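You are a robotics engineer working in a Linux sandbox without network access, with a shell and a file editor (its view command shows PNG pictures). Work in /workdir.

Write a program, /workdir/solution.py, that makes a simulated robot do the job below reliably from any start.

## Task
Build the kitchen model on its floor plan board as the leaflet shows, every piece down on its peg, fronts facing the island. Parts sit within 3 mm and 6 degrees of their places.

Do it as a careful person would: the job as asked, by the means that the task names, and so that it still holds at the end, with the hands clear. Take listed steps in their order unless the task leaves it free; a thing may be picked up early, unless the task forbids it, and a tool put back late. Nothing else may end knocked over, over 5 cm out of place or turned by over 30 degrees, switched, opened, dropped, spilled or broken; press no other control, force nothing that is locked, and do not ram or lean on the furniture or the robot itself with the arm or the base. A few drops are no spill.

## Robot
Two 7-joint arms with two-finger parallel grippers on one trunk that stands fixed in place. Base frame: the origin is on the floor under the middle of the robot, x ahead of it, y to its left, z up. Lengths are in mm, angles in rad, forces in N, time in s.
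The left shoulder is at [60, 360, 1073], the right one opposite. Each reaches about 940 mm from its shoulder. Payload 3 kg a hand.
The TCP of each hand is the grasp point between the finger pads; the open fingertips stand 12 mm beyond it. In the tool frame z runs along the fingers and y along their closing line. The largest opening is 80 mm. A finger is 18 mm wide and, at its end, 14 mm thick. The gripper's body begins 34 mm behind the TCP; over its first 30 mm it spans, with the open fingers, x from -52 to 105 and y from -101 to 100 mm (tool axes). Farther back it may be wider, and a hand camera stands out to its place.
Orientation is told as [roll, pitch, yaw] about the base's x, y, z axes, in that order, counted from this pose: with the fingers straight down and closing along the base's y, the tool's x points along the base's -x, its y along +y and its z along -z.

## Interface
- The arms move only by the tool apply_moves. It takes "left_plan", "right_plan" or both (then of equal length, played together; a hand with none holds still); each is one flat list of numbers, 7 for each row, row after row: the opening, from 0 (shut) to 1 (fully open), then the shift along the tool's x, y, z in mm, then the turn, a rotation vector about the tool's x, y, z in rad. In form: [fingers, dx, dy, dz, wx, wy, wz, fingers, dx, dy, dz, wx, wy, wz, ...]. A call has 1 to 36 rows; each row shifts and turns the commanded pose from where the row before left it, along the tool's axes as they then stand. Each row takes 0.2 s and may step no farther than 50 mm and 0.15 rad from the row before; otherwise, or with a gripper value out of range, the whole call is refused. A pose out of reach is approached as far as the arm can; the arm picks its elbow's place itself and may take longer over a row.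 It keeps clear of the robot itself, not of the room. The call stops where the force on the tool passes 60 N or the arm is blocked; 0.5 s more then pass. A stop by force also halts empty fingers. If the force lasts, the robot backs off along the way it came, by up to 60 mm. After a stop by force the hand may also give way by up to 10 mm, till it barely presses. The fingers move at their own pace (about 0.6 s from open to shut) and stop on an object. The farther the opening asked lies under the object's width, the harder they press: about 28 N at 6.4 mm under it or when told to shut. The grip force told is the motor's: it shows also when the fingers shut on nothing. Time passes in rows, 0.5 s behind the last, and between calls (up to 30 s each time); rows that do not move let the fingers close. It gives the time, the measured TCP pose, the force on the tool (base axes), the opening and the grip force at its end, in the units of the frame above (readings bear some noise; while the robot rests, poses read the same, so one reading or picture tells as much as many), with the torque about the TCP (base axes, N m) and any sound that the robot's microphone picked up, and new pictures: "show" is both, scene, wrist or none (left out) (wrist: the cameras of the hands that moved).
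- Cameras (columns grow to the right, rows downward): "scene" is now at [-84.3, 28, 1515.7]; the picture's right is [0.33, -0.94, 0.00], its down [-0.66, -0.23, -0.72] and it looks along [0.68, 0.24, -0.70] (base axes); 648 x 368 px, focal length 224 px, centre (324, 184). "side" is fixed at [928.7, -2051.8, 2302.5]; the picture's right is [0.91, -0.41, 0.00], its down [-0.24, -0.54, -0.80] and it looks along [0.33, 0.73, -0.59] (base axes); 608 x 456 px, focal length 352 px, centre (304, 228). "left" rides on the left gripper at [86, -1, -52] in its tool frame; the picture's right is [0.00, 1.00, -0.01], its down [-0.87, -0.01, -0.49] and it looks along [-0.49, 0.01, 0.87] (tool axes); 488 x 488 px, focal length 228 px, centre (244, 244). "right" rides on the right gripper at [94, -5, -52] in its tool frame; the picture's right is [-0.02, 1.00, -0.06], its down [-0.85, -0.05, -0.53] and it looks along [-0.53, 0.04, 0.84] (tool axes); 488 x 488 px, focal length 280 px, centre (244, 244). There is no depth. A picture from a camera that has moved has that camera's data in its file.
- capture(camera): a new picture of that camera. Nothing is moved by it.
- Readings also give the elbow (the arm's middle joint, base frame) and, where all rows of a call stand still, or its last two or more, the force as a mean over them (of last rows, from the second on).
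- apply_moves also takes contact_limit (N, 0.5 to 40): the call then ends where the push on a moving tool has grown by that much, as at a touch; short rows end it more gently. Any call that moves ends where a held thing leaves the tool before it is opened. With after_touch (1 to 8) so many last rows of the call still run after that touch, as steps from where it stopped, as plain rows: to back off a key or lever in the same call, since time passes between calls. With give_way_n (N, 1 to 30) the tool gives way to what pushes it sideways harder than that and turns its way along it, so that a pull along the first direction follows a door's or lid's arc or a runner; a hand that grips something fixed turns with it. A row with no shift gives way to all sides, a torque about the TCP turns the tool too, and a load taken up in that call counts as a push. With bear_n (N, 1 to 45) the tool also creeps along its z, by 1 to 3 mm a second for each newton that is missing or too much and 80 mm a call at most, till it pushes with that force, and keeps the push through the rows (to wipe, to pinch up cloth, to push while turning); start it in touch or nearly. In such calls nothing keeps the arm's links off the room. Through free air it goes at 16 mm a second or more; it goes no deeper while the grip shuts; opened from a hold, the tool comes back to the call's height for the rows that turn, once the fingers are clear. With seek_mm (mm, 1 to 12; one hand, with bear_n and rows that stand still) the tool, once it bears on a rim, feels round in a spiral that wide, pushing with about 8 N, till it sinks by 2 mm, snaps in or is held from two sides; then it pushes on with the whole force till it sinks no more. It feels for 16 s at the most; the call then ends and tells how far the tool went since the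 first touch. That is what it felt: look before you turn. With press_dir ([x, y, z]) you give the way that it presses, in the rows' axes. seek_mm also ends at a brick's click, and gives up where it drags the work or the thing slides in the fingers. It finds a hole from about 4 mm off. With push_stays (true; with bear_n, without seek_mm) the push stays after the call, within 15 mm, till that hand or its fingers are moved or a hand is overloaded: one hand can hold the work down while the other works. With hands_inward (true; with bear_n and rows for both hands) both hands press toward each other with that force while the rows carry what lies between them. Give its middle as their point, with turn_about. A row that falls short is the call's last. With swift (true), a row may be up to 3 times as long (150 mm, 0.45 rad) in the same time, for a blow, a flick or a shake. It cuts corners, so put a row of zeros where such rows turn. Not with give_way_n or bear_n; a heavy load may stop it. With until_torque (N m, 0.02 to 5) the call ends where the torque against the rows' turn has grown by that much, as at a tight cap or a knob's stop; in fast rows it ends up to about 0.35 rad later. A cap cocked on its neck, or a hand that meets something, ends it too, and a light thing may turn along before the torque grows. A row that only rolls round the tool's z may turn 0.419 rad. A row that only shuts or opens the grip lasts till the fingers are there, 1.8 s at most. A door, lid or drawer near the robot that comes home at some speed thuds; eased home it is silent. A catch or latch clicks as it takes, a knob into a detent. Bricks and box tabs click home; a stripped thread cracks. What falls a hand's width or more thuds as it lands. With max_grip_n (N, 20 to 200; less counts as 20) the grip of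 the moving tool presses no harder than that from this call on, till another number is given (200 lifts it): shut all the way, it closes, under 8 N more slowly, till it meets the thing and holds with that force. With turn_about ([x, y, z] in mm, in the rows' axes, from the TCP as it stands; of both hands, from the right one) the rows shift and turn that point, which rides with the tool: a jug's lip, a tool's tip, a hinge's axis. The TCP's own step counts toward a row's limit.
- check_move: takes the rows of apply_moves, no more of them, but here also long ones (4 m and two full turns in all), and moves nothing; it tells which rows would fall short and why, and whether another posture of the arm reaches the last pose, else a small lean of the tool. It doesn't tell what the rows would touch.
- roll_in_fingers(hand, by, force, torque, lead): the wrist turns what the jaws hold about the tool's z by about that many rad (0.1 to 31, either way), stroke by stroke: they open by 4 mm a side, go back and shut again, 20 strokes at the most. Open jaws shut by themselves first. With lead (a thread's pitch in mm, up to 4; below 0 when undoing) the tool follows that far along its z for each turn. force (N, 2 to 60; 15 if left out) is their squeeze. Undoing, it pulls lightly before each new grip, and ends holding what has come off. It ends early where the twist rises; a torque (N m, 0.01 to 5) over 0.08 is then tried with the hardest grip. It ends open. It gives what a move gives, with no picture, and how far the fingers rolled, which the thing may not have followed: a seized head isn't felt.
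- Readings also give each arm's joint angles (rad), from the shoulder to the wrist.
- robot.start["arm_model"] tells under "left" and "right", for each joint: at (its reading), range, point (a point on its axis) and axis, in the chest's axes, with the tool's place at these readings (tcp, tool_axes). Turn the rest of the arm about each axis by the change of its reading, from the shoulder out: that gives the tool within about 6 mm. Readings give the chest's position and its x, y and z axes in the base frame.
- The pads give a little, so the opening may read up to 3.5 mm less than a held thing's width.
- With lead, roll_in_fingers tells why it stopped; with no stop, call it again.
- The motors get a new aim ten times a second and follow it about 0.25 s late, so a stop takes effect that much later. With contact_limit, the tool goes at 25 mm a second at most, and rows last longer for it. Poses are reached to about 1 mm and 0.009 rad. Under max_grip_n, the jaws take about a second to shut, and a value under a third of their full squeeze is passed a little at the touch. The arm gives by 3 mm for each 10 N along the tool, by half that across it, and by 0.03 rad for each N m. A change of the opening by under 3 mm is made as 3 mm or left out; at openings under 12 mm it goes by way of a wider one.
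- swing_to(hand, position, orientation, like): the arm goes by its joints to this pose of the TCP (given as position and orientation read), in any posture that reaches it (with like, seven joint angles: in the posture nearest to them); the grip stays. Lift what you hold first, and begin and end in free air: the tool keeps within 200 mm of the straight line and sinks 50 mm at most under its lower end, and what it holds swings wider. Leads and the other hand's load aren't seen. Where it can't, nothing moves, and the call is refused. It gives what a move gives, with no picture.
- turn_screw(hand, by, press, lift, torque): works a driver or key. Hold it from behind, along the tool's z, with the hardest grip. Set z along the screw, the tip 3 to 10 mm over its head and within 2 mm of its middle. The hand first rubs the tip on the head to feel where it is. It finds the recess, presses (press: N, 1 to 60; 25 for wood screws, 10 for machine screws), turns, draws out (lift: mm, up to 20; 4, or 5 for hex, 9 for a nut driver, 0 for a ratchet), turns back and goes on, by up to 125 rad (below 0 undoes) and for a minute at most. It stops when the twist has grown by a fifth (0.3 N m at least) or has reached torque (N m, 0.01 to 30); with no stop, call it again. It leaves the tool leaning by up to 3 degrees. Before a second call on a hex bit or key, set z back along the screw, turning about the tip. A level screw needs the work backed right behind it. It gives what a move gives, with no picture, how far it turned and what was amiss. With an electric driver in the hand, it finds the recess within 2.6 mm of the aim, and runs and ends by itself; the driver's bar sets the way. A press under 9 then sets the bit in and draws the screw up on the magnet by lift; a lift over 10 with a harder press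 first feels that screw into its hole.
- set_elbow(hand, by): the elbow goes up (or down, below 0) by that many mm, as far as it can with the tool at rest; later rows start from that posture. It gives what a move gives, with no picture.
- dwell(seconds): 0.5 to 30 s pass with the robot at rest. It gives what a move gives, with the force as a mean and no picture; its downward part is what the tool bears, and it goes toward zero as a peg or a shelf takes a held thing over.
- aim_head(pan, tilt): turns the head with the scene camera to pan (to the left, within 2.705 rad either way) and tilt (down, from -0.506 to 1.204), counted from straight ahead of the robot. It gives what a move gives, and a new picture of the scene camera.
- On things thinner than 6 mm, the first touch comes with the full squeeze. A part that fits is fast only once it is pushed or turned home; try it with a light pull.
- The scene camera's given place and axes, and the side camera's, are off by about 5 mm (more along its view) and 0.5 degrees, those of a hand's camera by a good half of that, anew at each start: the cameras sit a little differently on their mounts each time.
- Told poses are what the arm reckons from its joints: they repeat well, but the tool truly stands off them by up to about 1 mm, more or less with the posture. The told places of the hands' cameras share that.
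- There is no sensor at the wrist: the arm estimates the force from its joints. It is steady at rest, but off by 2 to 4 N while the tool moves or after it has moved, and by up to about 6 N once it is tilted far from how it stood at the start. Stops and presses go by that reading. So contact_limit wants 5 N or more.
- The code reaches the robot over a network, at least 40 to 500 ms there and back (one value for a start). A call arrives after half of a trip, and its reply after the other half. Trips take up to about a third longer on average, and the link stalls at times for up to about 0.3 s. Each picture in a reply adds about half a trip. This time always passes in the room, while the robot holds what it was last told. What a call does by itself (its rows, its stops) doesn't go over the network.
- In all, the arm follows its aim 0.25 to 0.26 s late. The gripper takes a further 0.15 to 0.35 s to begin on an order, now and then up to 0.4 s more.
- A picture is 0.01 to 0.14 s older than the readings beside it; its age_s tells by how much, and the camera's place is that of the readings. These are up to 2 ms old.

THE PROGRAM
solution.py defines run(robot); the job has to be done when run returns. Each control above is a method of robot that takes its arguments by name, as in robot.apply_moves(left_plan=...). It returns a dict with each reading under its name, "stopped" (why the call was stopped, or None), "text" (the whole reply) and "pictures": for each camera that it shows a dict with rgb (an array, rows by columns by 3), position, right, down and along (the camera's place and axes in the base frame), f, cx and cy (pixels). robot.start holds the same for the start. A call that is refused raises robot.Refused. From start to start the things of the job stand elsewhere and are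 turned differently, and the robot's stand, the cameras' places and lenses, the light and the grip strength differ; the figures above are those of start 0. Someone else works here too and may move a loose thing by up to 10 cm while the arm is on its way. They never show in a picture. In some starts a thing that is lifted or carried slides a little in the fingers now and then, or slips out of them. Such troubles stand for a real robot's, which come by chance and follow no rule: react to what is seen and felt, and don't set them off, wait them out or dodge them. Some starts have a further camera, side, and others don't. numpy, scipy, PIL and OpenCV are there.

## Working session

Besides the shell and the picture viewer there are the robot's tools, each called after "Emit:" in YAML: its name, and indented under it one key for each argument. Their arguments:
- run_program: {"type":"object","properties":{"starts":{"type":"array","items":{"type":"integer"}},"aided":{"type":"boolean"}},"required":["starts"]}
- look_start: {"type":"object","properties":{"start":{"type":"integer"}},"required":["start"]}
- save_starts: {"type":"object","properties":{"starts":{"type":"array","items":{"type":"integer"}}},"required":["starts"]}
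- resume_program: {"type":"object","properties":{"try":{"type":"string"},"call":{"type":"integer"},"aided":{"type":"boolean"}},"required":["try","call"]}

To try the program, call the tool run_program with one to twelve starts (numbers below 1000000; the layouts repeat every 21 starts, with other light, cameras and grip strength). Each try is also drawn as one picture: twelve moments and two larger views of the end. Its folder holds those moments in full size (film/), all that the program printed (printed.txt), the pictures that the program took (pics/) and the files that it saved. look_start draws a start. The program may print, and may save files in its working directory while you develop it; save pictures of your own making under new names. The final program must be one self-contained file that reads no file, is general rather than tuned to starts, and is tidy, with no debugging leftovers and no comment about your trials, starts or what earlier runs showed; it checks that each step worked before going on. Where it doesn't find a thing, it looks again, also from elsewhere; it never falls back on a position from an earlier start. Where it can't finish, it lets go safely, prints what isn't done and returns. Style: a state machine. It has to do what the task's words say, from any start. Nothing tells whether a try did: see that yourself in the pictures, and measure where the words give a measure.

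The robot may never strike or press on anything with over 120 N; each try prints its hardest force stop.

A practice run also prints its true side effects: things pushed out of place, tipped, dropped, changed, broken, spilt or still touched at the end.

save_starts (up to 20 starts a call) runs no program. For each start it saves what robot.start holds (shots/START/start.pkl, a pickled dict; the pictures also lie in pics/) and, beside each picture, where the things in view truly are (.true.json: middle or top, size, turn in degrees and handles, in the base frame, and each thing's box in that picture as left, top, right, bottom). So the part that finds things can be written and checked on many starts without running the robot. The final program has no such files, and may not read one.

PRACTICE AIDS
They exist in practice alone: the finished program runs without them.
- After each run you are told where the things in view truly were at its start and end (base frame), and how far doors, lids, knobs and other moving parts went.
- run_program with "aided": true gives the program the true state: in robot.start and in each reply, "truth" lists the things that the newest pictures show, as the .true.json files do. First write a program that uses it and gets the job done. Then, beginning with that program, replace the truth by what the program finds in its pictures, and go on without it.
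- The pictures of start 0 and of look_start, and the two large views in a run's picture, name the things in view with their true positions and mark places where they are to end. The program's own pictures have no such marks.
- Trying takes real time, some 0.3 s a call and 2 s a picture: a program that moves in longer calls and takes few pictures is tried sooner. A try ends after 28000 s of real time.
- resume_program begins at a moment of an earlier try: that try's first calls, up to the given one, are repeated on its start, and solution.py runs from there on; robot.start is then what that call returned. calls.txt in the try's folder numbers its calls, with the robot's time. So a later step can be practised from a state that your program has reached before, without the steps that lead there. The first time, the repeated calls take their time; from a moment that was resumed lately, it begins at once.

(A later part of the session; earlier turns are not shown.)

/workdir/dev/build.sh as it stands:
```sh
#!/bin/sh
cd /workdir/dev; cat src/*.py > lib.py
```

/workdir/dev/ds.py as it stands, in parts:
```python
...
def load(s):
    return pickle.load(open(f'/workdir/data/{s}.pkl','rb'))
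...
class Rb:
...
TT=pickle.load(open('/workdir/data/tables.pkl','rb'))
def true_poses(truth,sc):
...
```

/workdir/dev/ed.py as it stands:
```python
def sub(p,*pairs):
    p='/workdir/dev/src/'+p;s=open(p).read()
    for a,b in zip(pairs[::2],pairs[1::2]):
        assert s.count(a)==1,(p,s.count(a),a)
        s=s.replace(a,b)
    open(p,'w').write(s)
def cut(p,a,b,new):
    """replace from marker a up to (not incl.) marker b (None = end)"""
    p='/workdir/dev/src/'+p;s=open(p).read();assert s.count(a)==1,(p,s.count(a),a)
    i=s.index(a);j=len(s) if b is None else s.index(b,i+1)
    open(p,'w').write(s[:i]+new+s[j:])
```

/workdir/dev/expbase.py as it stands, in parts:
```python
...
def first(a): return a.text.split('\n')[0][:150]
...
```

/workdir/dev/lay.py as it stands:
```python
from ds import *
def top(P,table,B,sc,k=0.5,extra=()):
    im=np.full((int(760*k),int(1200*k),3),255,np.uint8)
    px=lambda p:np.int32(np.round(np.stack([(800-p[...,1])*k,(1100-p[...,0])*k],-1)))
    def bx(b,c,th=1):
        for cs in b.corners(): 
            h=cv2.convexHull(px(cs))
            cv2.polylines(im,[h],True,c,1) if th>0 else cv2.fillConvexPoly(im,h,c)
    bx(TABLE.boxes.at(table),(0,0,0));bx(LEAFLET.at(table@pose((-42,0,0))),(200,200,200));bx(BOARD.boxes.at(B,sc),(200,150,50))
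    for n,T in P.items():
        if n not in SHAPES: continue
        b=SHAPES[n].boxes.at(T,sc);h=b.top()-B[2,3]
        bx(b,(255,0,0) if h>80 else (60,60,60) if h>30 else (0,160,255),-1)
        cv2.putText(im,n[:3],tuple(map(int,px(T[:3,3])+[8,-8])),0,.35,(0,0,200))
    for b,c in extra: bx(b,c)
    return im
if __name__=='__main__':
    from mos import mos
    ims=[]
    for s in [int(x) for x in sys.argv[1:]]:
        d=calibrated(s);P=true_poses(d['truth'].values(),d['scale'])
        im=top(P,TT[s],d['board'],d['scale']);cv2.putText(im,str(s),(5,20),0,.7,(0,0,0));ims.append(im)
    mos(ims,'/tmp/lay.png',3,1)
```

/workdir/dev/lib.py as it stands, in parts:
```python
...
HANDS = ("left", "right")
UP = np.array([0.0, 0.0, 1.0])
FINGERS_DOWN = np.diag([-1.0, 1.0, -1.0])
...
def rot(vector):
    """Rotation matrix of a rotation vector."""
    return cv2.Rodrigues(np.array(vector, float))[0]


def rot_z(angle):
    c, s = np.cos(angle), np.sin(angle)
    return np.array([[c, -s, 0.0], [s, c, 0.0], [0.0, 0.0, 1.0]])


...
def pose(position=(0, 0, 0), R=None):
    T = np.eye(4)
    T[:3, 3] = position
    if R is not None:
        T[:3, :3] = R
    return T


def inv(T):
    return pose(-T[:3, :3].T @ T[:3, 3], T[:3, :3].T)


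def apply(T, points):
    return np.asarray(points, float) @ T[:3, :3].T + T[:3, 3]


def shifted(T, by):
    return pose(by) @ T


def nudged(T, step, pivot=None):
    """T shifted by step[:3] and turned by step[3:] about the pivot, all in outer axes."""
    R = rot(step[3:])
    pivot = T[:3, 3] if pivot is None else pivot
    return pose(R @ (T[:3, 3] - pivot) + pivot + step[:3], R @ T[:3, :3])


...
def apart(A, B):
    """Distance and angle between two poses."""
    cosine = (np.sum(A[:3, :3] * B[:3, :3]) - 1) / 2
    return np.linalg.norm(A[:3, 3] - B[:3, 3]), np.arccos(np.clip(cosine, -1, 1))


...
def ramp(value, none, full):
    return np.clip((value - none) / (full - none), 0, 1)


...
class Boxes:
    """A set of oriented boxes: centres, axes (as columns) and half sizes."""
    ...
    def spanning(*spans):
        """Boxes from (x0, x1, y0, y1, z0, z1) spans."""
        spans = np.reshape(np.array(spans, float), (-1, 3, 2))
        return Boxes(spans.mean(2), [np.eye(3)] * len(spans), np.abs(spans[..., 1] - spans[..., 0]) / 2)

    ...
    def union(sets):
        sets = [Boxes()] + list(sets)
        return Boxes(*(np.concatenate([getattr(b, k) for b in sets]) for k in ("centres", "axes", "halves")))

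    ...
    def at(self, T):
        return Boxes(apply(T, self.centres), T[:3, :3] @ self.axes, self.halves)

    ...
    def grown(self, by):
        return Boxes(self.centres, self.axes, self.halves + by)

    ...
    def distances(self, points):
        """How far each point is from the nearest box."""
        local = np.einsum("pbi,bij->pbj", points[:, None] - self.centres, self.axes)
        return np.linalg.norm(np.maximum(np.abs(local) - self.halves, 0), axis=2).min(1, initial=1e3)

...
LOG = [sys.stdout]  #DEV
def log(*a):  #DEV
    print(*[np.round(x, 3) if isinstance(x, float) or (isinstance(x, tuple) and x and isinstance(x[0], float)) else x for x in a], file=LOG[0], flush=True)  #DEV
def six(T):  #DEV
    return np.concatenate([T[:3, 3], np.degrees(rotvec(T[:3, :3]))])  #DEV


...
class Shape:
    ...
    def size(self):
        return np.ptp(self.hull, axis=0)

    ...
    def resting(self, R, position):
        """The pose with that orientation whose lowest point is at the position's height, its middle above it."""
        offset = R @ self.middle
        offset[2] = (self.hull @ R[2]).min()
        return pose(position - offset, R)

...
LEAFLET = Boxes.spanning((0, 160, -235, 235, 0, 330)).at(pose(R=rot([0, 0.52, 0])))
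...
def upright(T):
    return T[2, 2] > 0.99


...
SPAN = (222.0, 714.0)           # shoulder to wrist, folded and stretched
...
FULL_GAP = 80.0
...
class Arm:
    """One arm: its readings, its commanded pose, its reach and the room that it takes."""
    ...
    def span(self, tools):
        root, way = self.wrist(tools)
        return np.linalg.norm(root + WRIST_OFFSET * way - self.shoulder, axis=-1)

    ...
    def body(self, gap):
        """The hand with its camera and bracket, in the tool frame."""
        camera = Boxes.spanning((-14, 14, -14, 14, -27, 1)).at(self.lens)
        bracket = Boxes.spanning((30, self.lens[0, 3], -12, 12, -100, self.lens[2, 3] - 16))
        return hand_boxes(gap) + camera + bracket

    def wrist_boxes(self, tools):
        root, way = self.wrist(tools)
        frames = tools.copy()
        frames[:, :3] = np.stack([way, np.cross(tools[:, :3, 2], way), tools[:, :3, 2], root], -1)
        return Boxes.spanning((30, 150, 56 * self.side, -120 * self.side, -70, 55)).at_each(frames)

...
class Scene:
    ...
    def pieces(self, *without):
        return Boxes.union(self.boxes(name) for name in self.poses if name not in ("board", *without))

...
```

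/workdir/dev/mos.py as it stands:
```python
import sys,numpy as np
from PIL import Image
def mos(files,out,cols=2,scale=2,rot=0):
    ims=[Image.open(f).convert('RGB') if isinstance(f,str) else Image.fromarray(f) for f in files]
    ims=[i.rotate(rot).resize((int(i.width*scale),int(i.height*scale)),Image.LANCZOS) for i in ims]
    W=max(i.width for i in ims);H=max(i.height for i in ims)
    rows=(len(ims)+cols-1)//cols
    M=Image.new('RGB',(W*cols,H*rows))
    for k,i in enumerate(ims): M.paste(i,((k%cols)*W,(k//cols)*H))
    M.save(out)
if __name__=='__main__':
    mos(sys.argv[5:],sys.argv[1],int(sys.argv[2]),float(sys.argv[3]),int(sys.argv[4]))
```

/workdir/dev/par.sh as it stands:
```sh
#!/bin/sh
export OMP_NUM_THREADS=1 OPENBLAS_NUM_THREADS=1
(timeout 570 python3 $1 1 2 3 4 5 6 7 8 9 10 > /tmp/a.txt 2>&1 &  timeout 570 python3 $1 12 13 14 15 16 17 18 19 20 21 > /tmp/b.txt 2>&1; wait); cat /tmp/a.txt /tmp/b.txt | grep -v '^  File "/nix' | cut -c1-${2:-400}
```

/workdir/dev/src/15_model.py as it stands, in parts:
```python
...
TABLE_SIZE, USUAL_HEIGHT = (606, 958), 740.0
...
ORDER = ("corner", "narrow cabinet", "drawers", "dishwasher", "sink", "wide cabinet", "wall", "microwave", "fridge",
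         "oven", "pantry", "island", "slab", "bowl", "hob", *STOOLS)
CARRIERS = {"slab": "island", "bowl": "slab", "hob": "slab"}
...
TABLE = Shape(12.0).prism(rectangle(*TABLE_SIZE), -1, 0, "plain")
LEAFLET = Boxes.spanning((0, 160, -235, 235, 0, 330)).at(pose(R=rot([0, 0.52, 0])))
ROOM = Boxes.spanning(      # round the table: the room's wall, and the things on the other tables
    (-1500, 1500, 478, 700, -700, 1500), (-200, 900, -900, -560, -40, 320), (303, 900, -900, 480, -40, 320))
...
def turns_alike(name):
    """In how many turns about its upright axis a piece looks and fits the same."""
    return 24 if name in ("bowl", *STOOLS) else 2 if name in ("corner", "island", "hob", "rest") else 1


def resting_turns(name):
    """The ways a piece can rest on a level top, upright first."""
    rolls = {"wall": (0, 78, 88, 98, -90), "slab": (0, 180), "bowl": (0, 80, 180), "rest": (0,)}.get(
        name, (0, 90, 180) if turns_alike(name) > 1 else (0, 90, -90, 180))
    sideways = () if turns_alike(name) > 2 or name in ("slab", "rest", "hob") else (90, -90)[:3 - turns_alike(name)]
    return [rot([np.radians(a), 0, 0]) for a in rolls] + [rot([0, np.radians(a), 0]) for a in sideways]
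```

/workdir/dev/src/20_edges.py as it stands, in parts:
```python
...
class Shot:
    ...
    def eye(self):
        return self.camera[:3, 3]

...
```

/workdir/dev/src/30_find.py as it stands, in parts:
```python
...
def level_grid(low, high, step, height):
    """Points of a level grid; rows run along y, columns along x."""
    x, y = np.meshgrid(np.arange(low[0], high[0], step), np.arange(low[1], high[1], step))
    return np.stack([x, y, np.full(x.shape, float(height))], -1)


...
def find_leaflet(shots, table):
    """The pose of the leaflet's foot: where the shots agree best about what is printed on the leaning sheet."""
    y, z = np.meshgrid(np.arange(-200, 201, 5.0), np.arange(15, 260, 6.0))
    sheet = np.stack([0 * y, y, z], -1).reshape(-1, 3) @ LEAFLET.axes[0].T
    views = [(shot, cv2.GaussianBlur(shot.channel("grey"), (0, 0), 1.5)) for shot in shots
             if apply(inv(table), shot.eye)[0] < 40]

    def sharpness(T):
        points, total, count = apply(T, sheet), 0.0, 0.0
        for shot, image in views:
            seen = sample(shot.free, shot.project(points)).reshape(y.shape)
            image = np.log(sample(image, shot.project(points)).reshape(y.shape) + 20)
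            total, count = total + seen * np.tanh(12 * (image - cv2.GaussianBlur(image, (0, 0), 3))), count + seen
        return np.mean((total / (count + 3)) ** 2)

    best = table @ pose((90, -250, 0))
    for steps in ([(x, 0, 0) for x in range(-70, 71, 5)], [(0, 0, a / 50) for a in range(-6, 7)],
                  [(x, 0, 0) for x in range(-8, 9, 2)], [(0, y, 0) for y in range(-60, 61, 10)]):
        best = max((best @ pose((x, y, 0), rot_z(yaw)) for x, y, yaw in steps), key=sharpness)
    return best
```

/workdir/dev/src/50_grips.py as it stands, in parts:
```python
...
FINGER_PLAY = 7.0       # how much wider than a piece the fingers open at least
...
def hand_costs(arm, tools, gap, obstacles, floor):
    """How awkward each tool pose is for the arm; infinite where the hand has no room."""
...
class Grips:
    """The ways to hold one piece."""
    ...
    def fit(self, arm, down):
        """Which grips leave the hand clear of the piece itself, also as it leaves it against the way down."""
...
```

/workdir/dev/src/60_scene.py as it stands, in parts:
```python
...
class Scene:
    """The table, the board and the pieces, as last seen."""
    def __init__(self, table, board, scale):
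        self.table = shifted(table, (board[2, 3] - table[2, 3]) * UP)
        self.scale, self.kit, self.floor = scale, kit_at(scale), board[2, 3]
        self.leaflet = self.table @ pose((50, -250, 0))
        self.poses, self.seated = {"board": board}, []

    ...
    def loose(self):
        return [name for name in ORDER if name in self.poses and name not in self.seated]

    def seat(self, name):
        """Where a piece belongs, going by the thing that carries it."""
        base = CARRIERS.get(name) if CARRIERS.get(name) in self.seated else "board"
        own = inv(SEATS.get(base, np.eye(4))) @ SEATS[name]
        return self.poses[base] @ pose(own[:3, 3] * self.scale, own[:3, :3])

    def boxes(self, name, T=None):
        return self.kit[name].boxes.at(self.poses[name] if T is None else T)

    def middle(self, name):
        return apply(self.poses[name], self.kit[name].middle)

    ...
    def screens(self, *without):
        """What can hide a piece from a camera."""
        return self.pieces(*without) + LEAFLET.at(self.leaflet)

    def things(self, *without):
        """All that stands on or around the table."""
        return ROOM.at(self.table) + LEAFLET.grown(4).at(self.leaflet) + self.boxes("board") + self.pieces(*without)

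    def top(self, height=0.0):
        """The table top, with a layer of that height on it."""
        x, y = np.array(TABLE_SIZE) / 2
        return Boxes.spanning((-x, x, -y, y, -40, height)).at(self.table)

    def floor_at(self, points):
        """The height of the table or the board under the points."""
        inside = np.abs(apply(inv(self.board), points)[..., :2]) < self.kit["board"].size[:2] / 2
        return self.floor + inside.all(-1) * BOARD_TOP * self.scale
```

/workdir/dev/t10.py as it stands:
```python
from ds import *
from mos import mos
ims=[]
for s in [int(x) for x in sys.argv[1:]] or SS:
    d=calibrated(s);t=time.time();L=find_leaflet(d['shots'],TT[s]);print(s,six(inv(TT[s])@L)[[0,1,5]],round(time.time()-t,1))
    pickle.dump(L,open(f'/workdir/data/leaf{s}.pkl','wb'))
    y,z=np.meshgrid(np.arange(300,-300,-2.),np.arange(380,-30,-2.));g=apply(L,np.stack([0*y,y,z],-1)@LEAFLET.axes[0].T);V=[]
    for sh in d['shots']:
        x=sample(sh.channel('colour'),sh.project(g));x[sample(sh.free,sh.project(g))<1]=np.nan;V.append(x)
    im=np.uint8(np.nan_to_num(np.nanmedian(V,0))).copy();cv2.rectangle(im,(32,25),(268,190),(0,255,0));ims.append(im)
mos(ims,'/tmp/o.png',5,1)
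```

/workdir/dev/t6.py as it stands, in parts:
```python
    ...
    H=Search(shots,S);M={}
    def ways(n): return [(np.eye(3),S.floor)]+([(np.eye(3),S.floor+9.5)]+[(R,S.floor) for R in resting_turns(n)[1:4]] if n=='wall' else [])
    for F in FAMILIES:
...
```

View /tmp/o.png

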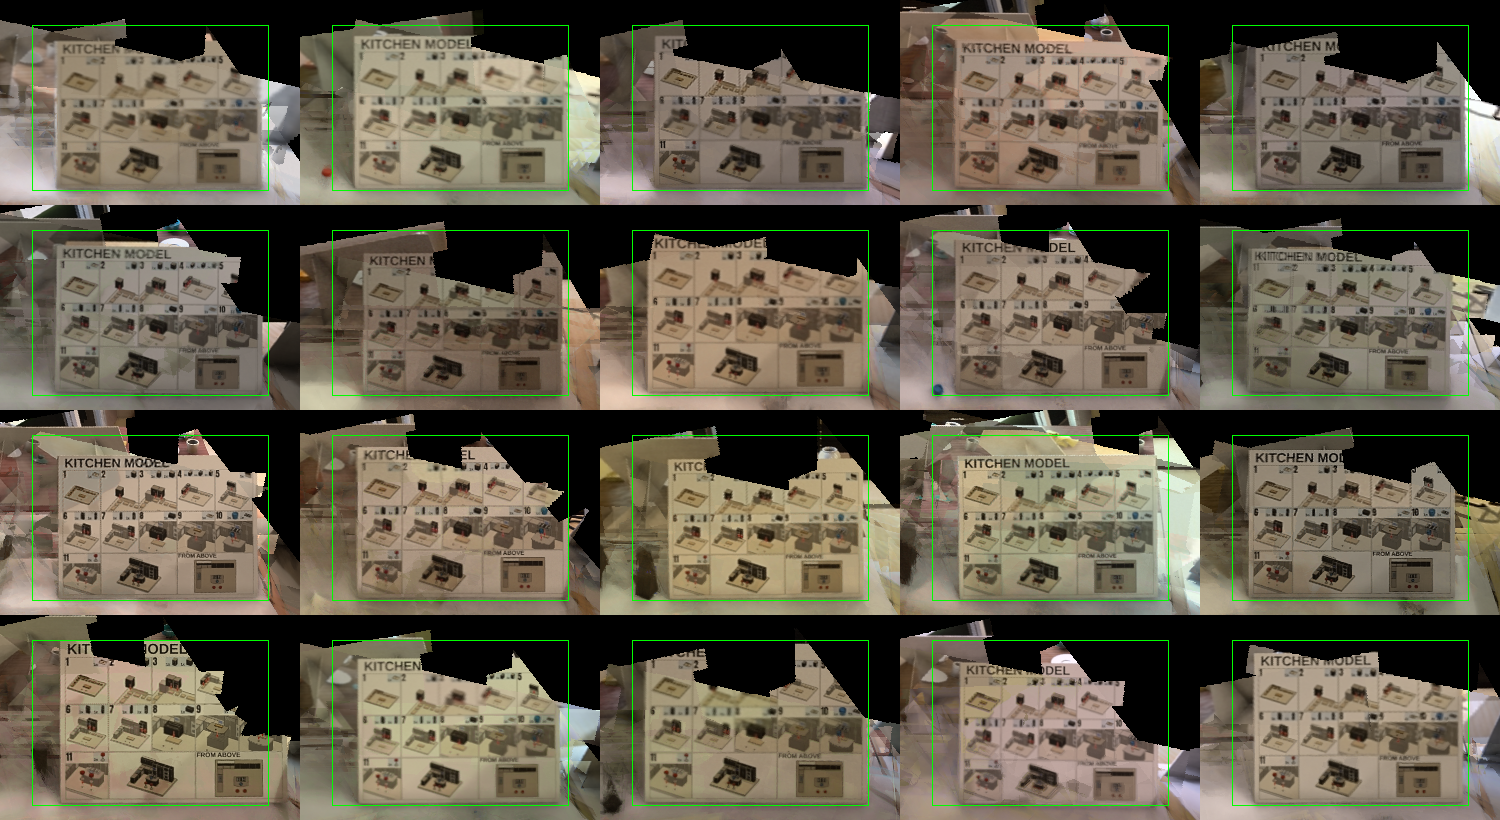

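```bash
cd /workdir/dev && python3 - <<'E'
from ed import *
cut('30_find.py','    best = table @ pose((90, -250, 0))',None,'''    best = table @ pose((90, LEAFLET_Y, 0))
    for steps in ([pose((x, 0, 0)) for x in range(-70, 71, 5)], [pose(R=rot_z(a / 50)) for a in range(-5, 6)],
                  [pose((x, 0, 0)) for x in range(-8, 9, 2)]):
        best = max((best @ step for step in steps), key=sharpness)
    return best
''')
sub('15_model.py','LEAFLET = Boxes.spanning((0, 160, -235, 235, 0, 330))','LEAFLET_Y = -242.0\nLEAFLET = Boxes.spanning((0, 160, -240, 240, 0, 325))')
sub('60_scene.py','(50, -250, 0)','(50, LEAFLET_Y, 0)','LEAFLET.grown(4)','LEAFLET.grown(6)',
'''        base = CARRIERS.get(name) if CARRIERS.get(name) in self.seated else "board"
''','''        base = CARRIERS[name] if CARRIERS.get(name) in self.seated else "board"
''')
E
cat > src/65_plan.py <<'E'


# ---------------------------------------------------------------- planning

STOP_COST, BLOCKER_COST = 4.0, 6.0      # of setting a piece down on the way, and of moving another one aside


class Move:
    """One pick and place. Without a target, the piece goes to its seat."""

    def __init__(self, name, arm, grip, width, entry, tool, target):
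        self.name, self.arm, self.grip, self.width = name, arm, grip, width
        self.entry, self.tool, self.target = entry, tool, target    # where the fingers go down, and where they shut


class Planner:
    """Finds the next move for a piece. Its lists of grips hold the left arm's, then the right arm's."""

    def __init__(self, scene, arms):
        self.scene, self.arms = scene, arms
        self.grips = {name: Grips(name, scene.kit[name], scene.scale) for name in ORDER}
        self.setbacks = []      # tool poses that didn't work out

    def rate(self, name, places, obstacles, among=True):
        among = np.split(np.broadcast_to(among, 2 * len(self.grips[name].poses)), 2)
        rated = [self.grips[name].rate(arm, places, obstacles, self.scene.floor, pick)
                 for arm, pick in zip(self.arms, among)]
        return (np.hstack([costs + self.reluctance(arm, tools) for arm, (costs, tools) in zip(self.arms, rated)]),
                np.hstack([tools for _, tools in rated]))

    def reluctance(self, arm, tools):
        return sum(5 * ramp(np.linalg.norm((tools - tool) * [60, 60, 60, 1], axis=(-2, -1)), 50, 10)
                   for hand, tool in self.setbacks if hand == arm.hand)

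    def fixtures(self, name):
        """What will be in the way for certain when it is the piece's turn."""
        scene = self.scene
        return scene.things(name, *scene.loose()) + Boxes.union(
            scene.boxes(other, scene.seat(other)) for other in ORDER[:ORDER.index(name)] if other not in scene.seated)

    def picks(self, name, obstacles, tilting):
        """The cost of each grip where the piece is now, with the poses to go down to and to shut at."""
        T, grips = self.scene.poses[name], self.grips[name]
        costs, tools = (rows[0] for rows in self.rate(name, [T], obstacles))
        entries = tools.copy()
        for tilt in (-0.2, 0.2, -0.4, 0.4, -0.6, 0.6) if tilting else ():
            rated = [grips.rate_tilted(arm, T, tilt, obstacles, self.scene.floor) for arm in self.arms]
            tilted, starts, ends = map(np.concatenate, zip(*rated))
            tilted += np.concatenate([self.reluctance(arm, part[1]) for arm, part in zip(self.arms, rated)])
            better = tilted < costs
            costs[better], entries[better], tools[better] = tilted[better], starts[better], ends[better]
        return costs, entries, tools

    def hindrance(self, name, points):
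        """How much the piece, left at each point, would be in the way of those that come before it."""
        scene, total = self.scene, np.zeros(len(points))
        for other in ORDER[:ORDER.index(name)]:
            if other in scene.loose():
                for T in (scene.poses[other], scene.seat(other)):
                    higher = scene.floor + scene.kit[name].size[2] > scene.boxes(other, T).top() + 20
                    total += ramp(np.linalg.norm(points[:, :2] - T[:2, 3], axis=1), 165 if higher else 80, 60)
        return 2 * total

    def spots(self, name, count, staying):
        """Free points of the table or the board to set a piece down on, and a cost for each."""
        scene, shape = self.scene, self.scene.kit[name]
        radius = np.linalg.norm(shape.size[:2]) / 2
        half = np.array(TABLE_SIZE) / 2 - radius - 20
        points = apply(scene.table, level_grid(-half, half, 15, 0)).reshape(-1, 3)
        points[:, 2] = scene.floor_at(points)
        rim = np.abs((np.abs(apply(inv(scene.board), points)[:, :2]) - scene.kit["board"].size[:2] / 2).max(1))
        things = scene.screens(name) + scene.boxes("board")[1:] + ROOM.at(scene.table)
        room = np.minimum(things.distances(points + 4 * UP), rim + 4) - radius
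        heads = things.distances(points + (shape.size[2] + 36) * UP)
        tools = np.array([pose(point + shape.size[2] * UP, FINGERS_DOWN) for point in points])
        reach = sum(ramp(arm.span(tools), SPAN[1] + 60, SPAN[1] - 10) for arm in self.arms)
        detour = sum(np.linalg.norm(points - T[:3, 3], axis=1) for T in (scene.poses[name], scene.seat(name)))
        edge = ramp((np.abs(apply(inv(scene.table), points)[:, :2]) - half).max(1), -60, 0)
        costs = ramp(room, 35, 8) + edge + detour / 500 + staying * self.hindrance(name, points)
        order = np.where((room > 8) & (reach > 0), costs + 2 * ramp(heads, 120, 40) - reach, np.inf)
        for _ in range(count):
            i = order.argmin()
            if np.isfinite(order[i]):
                yield points[i], costs[i]
            order[np.linalg.norm(points - points[i], axis=1) < 65] = np.inf

    def stops(self, name, turns, count, among, avoid=None):
        """Places to set a piece down at, the cost of each, and the cost of each grip there."""
        scene, shape = self.scene, self.scene.kit[name]
        things, places, costs, rows = scene.things(name), [], [], [np.zeros((0, 2 * len(self.grips[name].poses)))]
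        others = scene.screens(name) + scene.boxes("board")[1:] + (avoid or Boxes()).grown(8)
        for (point, cost), R in itertools.product(self.spots(name, count, avoid is not None), turns):
            alike = turns_alike(name) if abs(R[2, 2]) > 0.99 else 1
            turned = [shape.resting(rot_z(yaw) @ R, point) for yaw in np.arange(0, 6.2 / alike, np.pi / 6)]
            nearby = others + scene.boxes("board")[:int(point[2] < scene.floor + 1)]
            turned = [T for T in turned if shape.boxes.at(T).gap(nearby, 10) > 8]
            if turned:
                places, costs = places + turned, costs + [cost + STOP_COST] * len(turned)
                rows.append(self.rate(name, turned, things, among)[0])
        return places, np.array(costs), np.concatenate(rows)

    def route(self, name, picks, seats, avoid):
        """The first move of the cheapest way to the seat or, with boxes to avoid, to a place clear of them."""
        costs, entries, tools = picks
        to_go, targets = np.where(avoid is None, seats, np.inf), [None] * len(seats)
        handy = cheapest(costs) | cheapest(seats)
        for turns, count, among in (([np.eye(3)], 14, handy), (standing_turns(name), 5, True)):
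            if (costs + to_go).min() < (7 if among is handy else np.inf):
                break
            places, extras, table = self.stops(name, turns, count, among, avoid)
            if not places:
                continue
            later = np.minimum((table + seats).min(1), table.min(1) + 2 * STOP_COST + 2)
            values = extras + np.where([avoid is not None and upright(T) for T in places], later, np.inf)
            for _ in range(3):
                values = np.minimum(values, (table + to_go).min(1) + extras)
                options = table + values[:, None]
                for i in np.flatnonzero(options.min(0) < to_go):
                    to_go[i], targets[i] = options[:, i].min(), places[options[:, i].argmin()]
        i, grips = (costs + to_go).argmin(), self.grips[name]
        side, grip = divmod(i, len(grips.poses))
        if np.isfinite(costs[i] + to_go[i]):
            log("route", name, HANDS[side], costs[i], to_go[i], six(grips.poses[grip]), targets[i] is not None and six(targets[i]))  #DEV
            return Move(name, self.arms[side], grips.poses[grip], grips.widths[grip], entries[i], tools[i], targets[i])
        return None

    def blockers(self, name, costs, tools):
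        """For the grips that the fewest loose pieces stand in the way of: those pieces and the room the hand needs."""
        scene, grips, options = self.scene, self.grips[name], {}
        for i in np.argsort(costs)[:min(150, np.isfinite(costs).sum())]:
            side, grip = divmod(i, len(grips.poses))
            arm = self.arms[side]
            hand = arm.body(grips.widths[grip] + FINGER_PLAY).at(tools[i]) + arm.wrist_boxes(tools[i:i + 1])
            names = self.touching(hand, name)
            options.setdefault(names, (costs[i] + BLOCKER_COST * len(names), names, hand))
        return [option[1:] for option in sorted(options.values(), key=lambda option: option[0])[:4]]

    def touching(self, boxes, name):
        return tuple(other for other in self.scene.loose() if other != name and self.scene.boxes(other).gap(boxes, 6) < 4)

    def clearing(self, options, waiting):
        """A move that takes a piece out of the room that a hand needs."""
        for names, room in options if len(waiting) < 4 else ():
            for name in names if not set(names) & set(waiting) else ():
                move = self.plan(name, room, waiting)
                if move:
                    return move
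        return None

    def plan(self, name, avoid=None, waiting=()):
        """The next move towards seating a piece or, with boxes to avoid, towards leaving it clear of them."""
        scene, waiting = self.scene, (*waiting, name)
        things, fixed = scene.things(name), scene.things(name, *scene.loose())
        seats = self.rate(name, [scene.seat(name)], things if avoid is None else self.fixtures(name))[0][0]
        if avoid is None:
            room = scene.boxes(name, scene.seat(name))
            if self.touching(room, name):
                return self.clearing([(self.touching(room, name), room)], waiting)
            if not np.isfinite(seats).any():
                costs, tools = self.rate(name, [scene.seat(name)], fixed)
                return self.clearing(self.blockers(name, costs[0], tools[0]), waiting)
        if name == "wall" and face_down(scene.poses[name]):
            return None
        for tilting in (False, True):
            picks = self.picks(name, things, tilting)
            move = np.isfinite(picks[0]).any() and self.route(name, picks, seats, avoid)
            move = move or self.clearing(self.blockers(name, *self.picks(name, fixed, tilting)[:2]), waiting)
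            if move:
                return move
        return None

    def next_move(self):
        """Frees what the next piece would shut in, then goes on with that piece."""
        scene = self.scene
        name = next(name for name in ORDER if name not in scene.seated)
        fixed = scene.things(*scene.loose())
        built = fixed + scene.boxes(name, scene.seat(name))
        for other in scene.loose():
            if other != name and np.linalg.norm(scene.middle(other) - scene.seat(name)[:3, 3]) < 350:
                before, after = (self.picks(other, things, False)[0].min() for things in (fixed, built))
                move = after > max(before + 1, 5) and self.plan(other, scene.boxes(other).grown(30))
                if move:
                    return move
        return self.plan(name)


def cheapest(costs, count=16):
    """Marks each arm's cheapest grips."""
    return np.concatenate([part <= np.sort(part)[count] for part in np.split(costs, 2)]) & np.isfinite(costs)


def face_down(T):
    return T[2, 1] > 0.85
E
cat >> src/50_grips.py <<'E'

    def rate_tilted(self, arm, T, tilt, obstacles, floor):
        """The same for a hand that leans sideways and tips the piece towards itself: costs, first and last poses."""
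        square = T @ self.alike[0] @ self.poses
        costs, entries, tools = np.full(len(square), np.inf), square.copy(), square.copy()
        roll, side = pose(R=rot([tilt, 0, 0])), -np.sign(tilt)
        level = self.fit(arm, -T[2, :3]) & (square[:, 2, 2] < -0.6) & (np.abs(square[:, 2, 1]) < 0.1)
        for width in set(self.widths[level]):
            pick, gap = level & (self.widths == width), tilted_gap(width, tilt)
            entries[pick] = square[pick] @ pose((0, side * (width / 2 + 3), 12)) @ roll @ pose((0, -side * gap / 2, -12))
            for i in np.flatnonzero(pick):
                turned = nudged(T, np.concatenate([np.zeros(3), tilt * square[i, :3, 0]]))
                tools[i] = shifted(turned, (self.lowest(T) - self.lowest(turned)) * UP) @ self.poses[i]
            costs[pick] = np.maximum(hand_costs(arm, entries[pick], gap, obstacles, floor),
                                     hand_costs(arm, tools[pick], width + FINGER_PLAY, obstacles, floor))
        return costs + self.costs + 1 + 5 * abs(tilt), entries, tools

    def lowest(self, T):
        return apply(T, self.shape.hull)[:, 2].min()


def tilted_gap(width, tilt):
    return min(FULL_GAP, (width + FINGER_PLAY) / np.cos(tilt) + 50 * abs(tilt))
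E
python3 - <<'E'
from ed import *
cut('15_model.py','def resting_turns(name):',None,'''def standing_turns(name):
    """The ways a piece can be set down and picked up again, upright first."""
    rolls = {"wall": (0, 180, -90), "slab": (0, 180), "bowl": (0, 80, 180), "rest": (0,)}.get(
        name, (0, 90, 180) if turns_alike(name) > 1 else (0, 90, -90, 180))
    sideways = () if turns_alike(name) > 2 or name in ("slab", "rest", "hob") else (90, -90)[:3 - turns_alike(name)]
    return [rot([np.radians(a), 0, 0]) for a in rolls] + [rot([0, np.radians(a), 0]) for a in sideways]
''')
E
sed -i 's/resting_turns(n)\[1:4\]/[rot([np.radians(a),0,0]) for a in (78,88,98)]/' t6.py
sh build.sh; python3 t10.py >/dev/null 2>&1; cat > t11.py <<'E'
from ds import *
def scene_of(s):
    d=load(s);B,sc,m=pickle.load(open(f'/workdir/data/cal{s}.pkl','rb'))
    S=Scene(TT[s],B,sc);S.poses=pickle.load(open(f'/workdir/data/poses{s}.pkl','rb'));S.leaflet=pickle.load(open(f'/workdir/data/leaf{s}.pkl','rb'))
    for n,T in true_poses(d['truth'].values(),sc).items():
        if n in ORDER[:-2] or n=='rest': T[2,3]=S.floor;S.poses[n]=T
    return S,[Arm(Rb(d),h) for h in HANDS]
if __name__=='__main__':
  LOG[0]=open('/tmp/t11_%s.log'%sys.argv[1],'w')
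  for s in [int(x) for x in sys.argv[1:]]:
    S,arms=scene_of(s);P=Planner(S,arms);out=[];t=time.time();log('=====',s)
    for k in range(45):
        if len(S.seated)==17: break
        n=ORDER[len(S.seated)]
        if n=='wall' and face_down(S.poses[n]): S.poses[n]=S.seat(n);S.seated.append(n);continue
        m=P.next_move()
        if not m: out.append(n.upper()+'!!');S.poses[n]=S.seat(n);S.seated.append(n);continue
        tl=apart(m.entry,m.tool)[0]>.01
        if m.target is None: S.poses[n]=S.seat(n);S.seated.append(n);out+=[n[:4]+'~']*int(tl)
        else: S.poses[m.name]=m.target;out.append(m.name[:4]+'~'*int(tl)+('' if m.name==n else '<'+n[:3]))
    print(s,k,round(time.time()-t),' '.join(out),flush=True)
E
sh par.sh t11.py
```

```text
1 22 7 corn dish oven<sin wide frid
Traceback (most recent call last):
  File "/workdir/dev/t11.py", line 16, in <module>
    m=P.next_move()
  File "/workdir/dev/lib.py", line 1645, in next_move
    return self.plan(name)
           ~~~~~~~~~^^^^^^
  File "/workdir/dev/lib.py", line 1626, in plan
    picks = self.picks(name, things, tilting)
  File "/workdir/dev/lib.py", line 1510, in picks
    tilted += np.concatenate([self.reluctance(arm, part[1]) for arm, part in zip(self.arms, rated)])
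              ~~~~~~~~~~~~~~^^^^^^^^^^^^^^^^^^^^^^^^^^^^^^^^^^^^^^^^^^^^^^^^^^^^^^^^^^^^^^^^^^^^^^^^
ValueError: zero-dimensional arrays cannot be concatenated
12 20 7 narr draw sink
Traceback (most recent call last):
  File "/workdir/dev/t11.py", line 16, in <module>
    m=P.next_move()
  File "/workdir/dev/lib.py", line 1645, in next_move
    return self.plan(name)
           ~~~~~~~~~^^^^^^
  File "/workdir/dev/lib.py", line 1626, in plan
    picks = self.picks(name, things, tilting)
  File "/workdir/dev/lib.py", line 1510, in picks
    tilted += np.concatenate([self.reluctance(arm, part[1]) for arm, part in zip(self.arms, rated)])
              ~~~~~~~~~~~~~~^^^^^^^^^^^^^^^^^^^^^^^^^^^^^^^^^^^^^^^^^^^^^^^^^^^^^^^^^^^^^^^^^^^^^^^^
ValueError: zero-dimensional arrays cannot be concatenated
```

```bash
cd /workdir/dev && python3 - <<'E'
from ed import *
sub('65_plan.py','''        return sum(5 * ramp(np.linalg.norm((tools - tool) * [60, 60, 60, 1], axis=(-2, -1)), 50, 10)
                   for hand, tool in self.setbacks if hand == arm.hand)''','''        return sum((5 * ramp(np.linalg.norm((tools - tool) * [60, 60, 60, 1], axis=(-2, -1)), 50, 10)
                    for hand, tool in self.setbacks if hand == arm.hand), np.zeros(tools.shape[:-2]))''')
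E
sh build.sh; sh par.sh t11.py
```

```text
1 22 7 corn dish oven<sin wide frid
2 24 7 micr<nar pant<nar frid<dra oven<dra draw~ slab hob LEFT STOOL!! RIGHT STOOL!!
3 21 5 frid<cor narr sink oven~
4 22 7 oven<nar draw<nar wide frid slab
5 21 4 dish micr oven SLAB!! hob
6 20 5 draw micr slab
7 21 5 narr frid<sin sink micr~ ISLAND!! slab
8 21 4 frid<cor micr<dra draw ISLAND!! SLAB!! hob
9 21 7 narr dish frid oven BOWL!!
10 18 4 draw wall~
12 20 6 narr draw sink
13 20 5 pant<cor sink WIDE CABINET!! slab HOB!!
14 22 5 oven<cor narr micr pant slab
15 22 6 frid<nar narr draw wide slab
16 21 5 narr draw dish slab
17 18 3 pant RIGHT STOOL!!
18 22 6 micr<cor draw wall~ oven pant hob
19 24 6 corn oven<nar pant<dra draw sink micr<wid righ<wal wall~
20 18 4 frid
21 23 5 sink micr frid oven pant isla SLAB!! HOB!!
```

```bash
cd /workdir/dev && cat > t12.py <<'E'
from t11 import *
from lay import top
from mos import mos
LOG[0]=open('/dev/null','w');ims=[]
for s in [int(x) for x in sys.argv[1:]]:
    S,arms=scene_of(s);P=Planner(S,arms)
    for k in range(45):
        if len(S.seated)==17: break
        n=ORDER[len(S.seated)]
        if n=='wall' and face_down(S.poses[n]): S.poses[n]=S.seat(n);S.seated.append(n);continue
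        m=P.next_move()
        if not m:
            f=lambda T,o:np.round([x.min() for x in np.split(P.rate(n,[T],o)[0][0],2)],1).tolist()
            for w,T in (('pick',S.poses[n]),('seat',S.seat(n))):
                print(s,n,w,T[:3,3].round(),'all',f(T,S.things(n)),'noleaf',f(T,ROOM.at(S.table)+S.boxes('board')+S.pieces(n)),'nopieces',f(T,S.things(*ORDER)),'none',f(T,Boxes()))
            im=top(S.poses,S.table,S.board,S.scale,extra=[(S.boxes(n).grown(8),(0,200,0)),(LEAFLET.at(S.leaflet),(255,0,255))]);cv2.putText(im,f'{s} {n}',(5,20),0,.7,(0,0,0));ims.append(im)
        if not m or m.target is None: S.poses[n]=S.seat(n);S.seated.append(n)
        else: S.poses[m.name]=m.target
if ims: mos(ims[:12],'/tmp/o.png',4,.7)
E
python3 t12.py 2 5 7 8 9 13 17 21
```

```text
2 left stool pick [839. 259. 733.] all [inf, inf] noleaf [2.3, inf] nopieces [inf, inf] none [1.0, inf]
2 left stool seat [617. 235. 744.] all [0.6, inf] noleaf [0.6, inf] nopieces [0.5, inf] none [0.5, inf]Traceback (most recent call last):
  File "/workdir/dev/t12.py", line 16, in <module>
    im=top(S.poses,S.table,S.board,S.scale,extra=[(S.boxes(n).grown(8),(0,200,0)),(LEAFLET.at(S.leaflet),(255,0,255))]);cv2.putText(im,f'{s} {n}',(5,20),0,.7,(0,0,0));ims.append(im)
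  File "/workdir/dev/lay.py", line 9, in top
    bx(TABLE.boxes.at(table),(0,0,0));bx(LEAFLET.at(table@pose((-42,0,0))),(200,200,200));bx(BOARD.boxes.at(B,sc),(200,150,50))
                                                                                             ~~~~~~~~~~~~~~^^^^^^
TypeError: Boxes.at() takes 2 positional arguments but 3 were given
```

View /tmp/o.png

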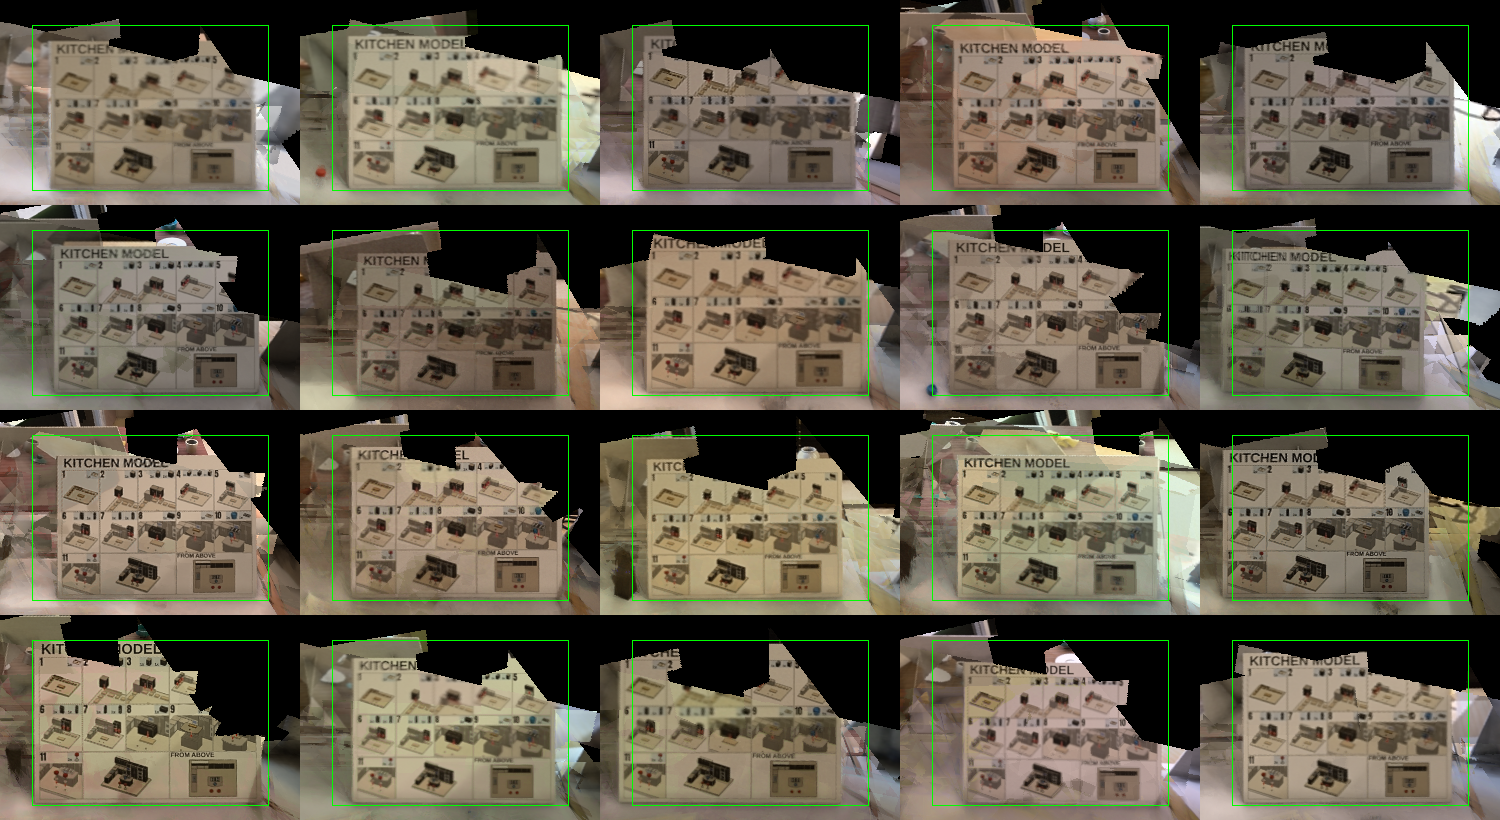

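```bash
cd /workdir/dev && sed -i 's/bx(LEAFLET.at(table@pose((-42,0,0))),(200,200,200));//; s/BOARD.boxes.at(B,sc)/BOARD.boxes.scaled(sc).at(B)/; s/SHAPES\[n\].boxes.at(T,sc)/SHAPES[n].boxes.scaled(sc).at(T)/' lay.py && python3 t12.py 2 5 7 8 9 13 17 21
```

```text
2 left stool pick [839. 259. 733.] all [inf, inf] noleaf [2.3, inf] nopieces [inf, inf] none [1.0, inf]
2 left stool seat [617. 235. 744.] all [0.6, inf] noleaf [0.6, inf] nopieces [0.5, inf] none [0.5, inf]
2 right stool pick [430. 610. 733.] all [inf, inf] noleaf [inf, inf] nopieces [inf, inf] none [0.5, inf]
2 right stool seat [621. 195. 744.] all [1.7, 2.4] noleaf [1.7, 2.4] nopieces [0.5, 1.1] none [0.5, 1.1]
5 slab pick [830.   1. 732.] all [inf, inf] noleaf [inf, inf] nopieces [inf, inf] none [inf, inf]
5 slab seat [750. 214. 783.] all [2.9, inf] noleaf [2.9, inf] nopieces [0.4, inf] none [0.4, inf]
7 island pick [671. -40. 743.] all [0.0, 0.0] noleaf [0.0, 0.0] nopieces [0.0, 0.0] none [0.0, 0.0]
7 island seat [687. 200. 755.] all [inf, inf] noleaf [inf, inf] nopieces [0.2, 1.4] none [0.2, 1.4]
8 island pick [ 679. -170.  740.] all [inf, 0.0] noleaf [inf, 0.0] nopieces [inf, 0.0] none [inf, 0.0]
8 island seat [703. 183. 752.] all [inf, inf] noleaf [inf, inf] nopieces [0.2, 1.5] none [0.2, 1.5]
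8 slab pick [756. -27. 740.] all [1.4, 0.8] noleaf [1.4, 0.8] nopieces [1.4, 0.3] none [1.4, 0.3]
8 slab seat [704. 179. 790.] all [inf, inf] noleaf [inf, inf] nopieces [0.5, 2.2] none [0.5, 2.2]
9 bowl pick [662.  50. 744.] all [inf, inf] noleaf [1.5, 1.5] nopieces [inf, inf] none [0.0, 0.0]
9 bowl seat [475.  33. 808.] all [1.0, 0.9] noleaf [1.0, 0.9] nopieces [0.0, 0.0] none [0.0, 0.0]
13 wide cabinet pick [ 420. -164.  745.] all [0.0, 0.0] noleaf [0.0, 0.0] nopieces [0.0, 0.0] none [0.0, 0.0]
13 wide cabinet seat [661. 104. 756.] all [inf, inf] noleaf [0.1, 0.0] nopieces [0.1, 0.5] none [0.1, 0.0]
13 hob pick [ 636. -126.  745.] all [inf, inf] noleaf [2.8, 0.3] nopieces [0.4, 0.3] none [0.3, 0.3]
13 hob seat [540. 117. 802.] all [2.8, 2.2] noleaf [2.8, 2.2] nopieces [0.2, 0.1] none [0.2, 0.1]
17 right stool pick [576. 438. 730.] all [inf, inf] noleaf [inf, inf] nopieces [inf, inf] none [0.4, inf]
17 right stool seat [464. -17. 741.] all [1.7, 1.7] noleaf [1.7, 1.7] nopieces [0.4, 0.4] none [0.4, 0.4]
21 slab pick [ 695. -168.  737.] all [2.4, 0.3] noleaf [2.4, 0.3] nopieces [2.4, 0.3] none [2.4, 0.3]
21 slab seat [732. 154. 785.] all [inf, inf] noleaf [inf, inf] nopieces [0.2, inf] none [0.2, inf]
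21 hob pick [878. -54. 737.] all [inf, inf] noleaf [inf, inf] nopieces [inf, inf] none [inf, inf]
21 hob seat [745. 159. 795.] all [3.0, inf] noleaf [3.0, inf] nopieces [0.3, 2.0] none [0.3, 2.0]
```

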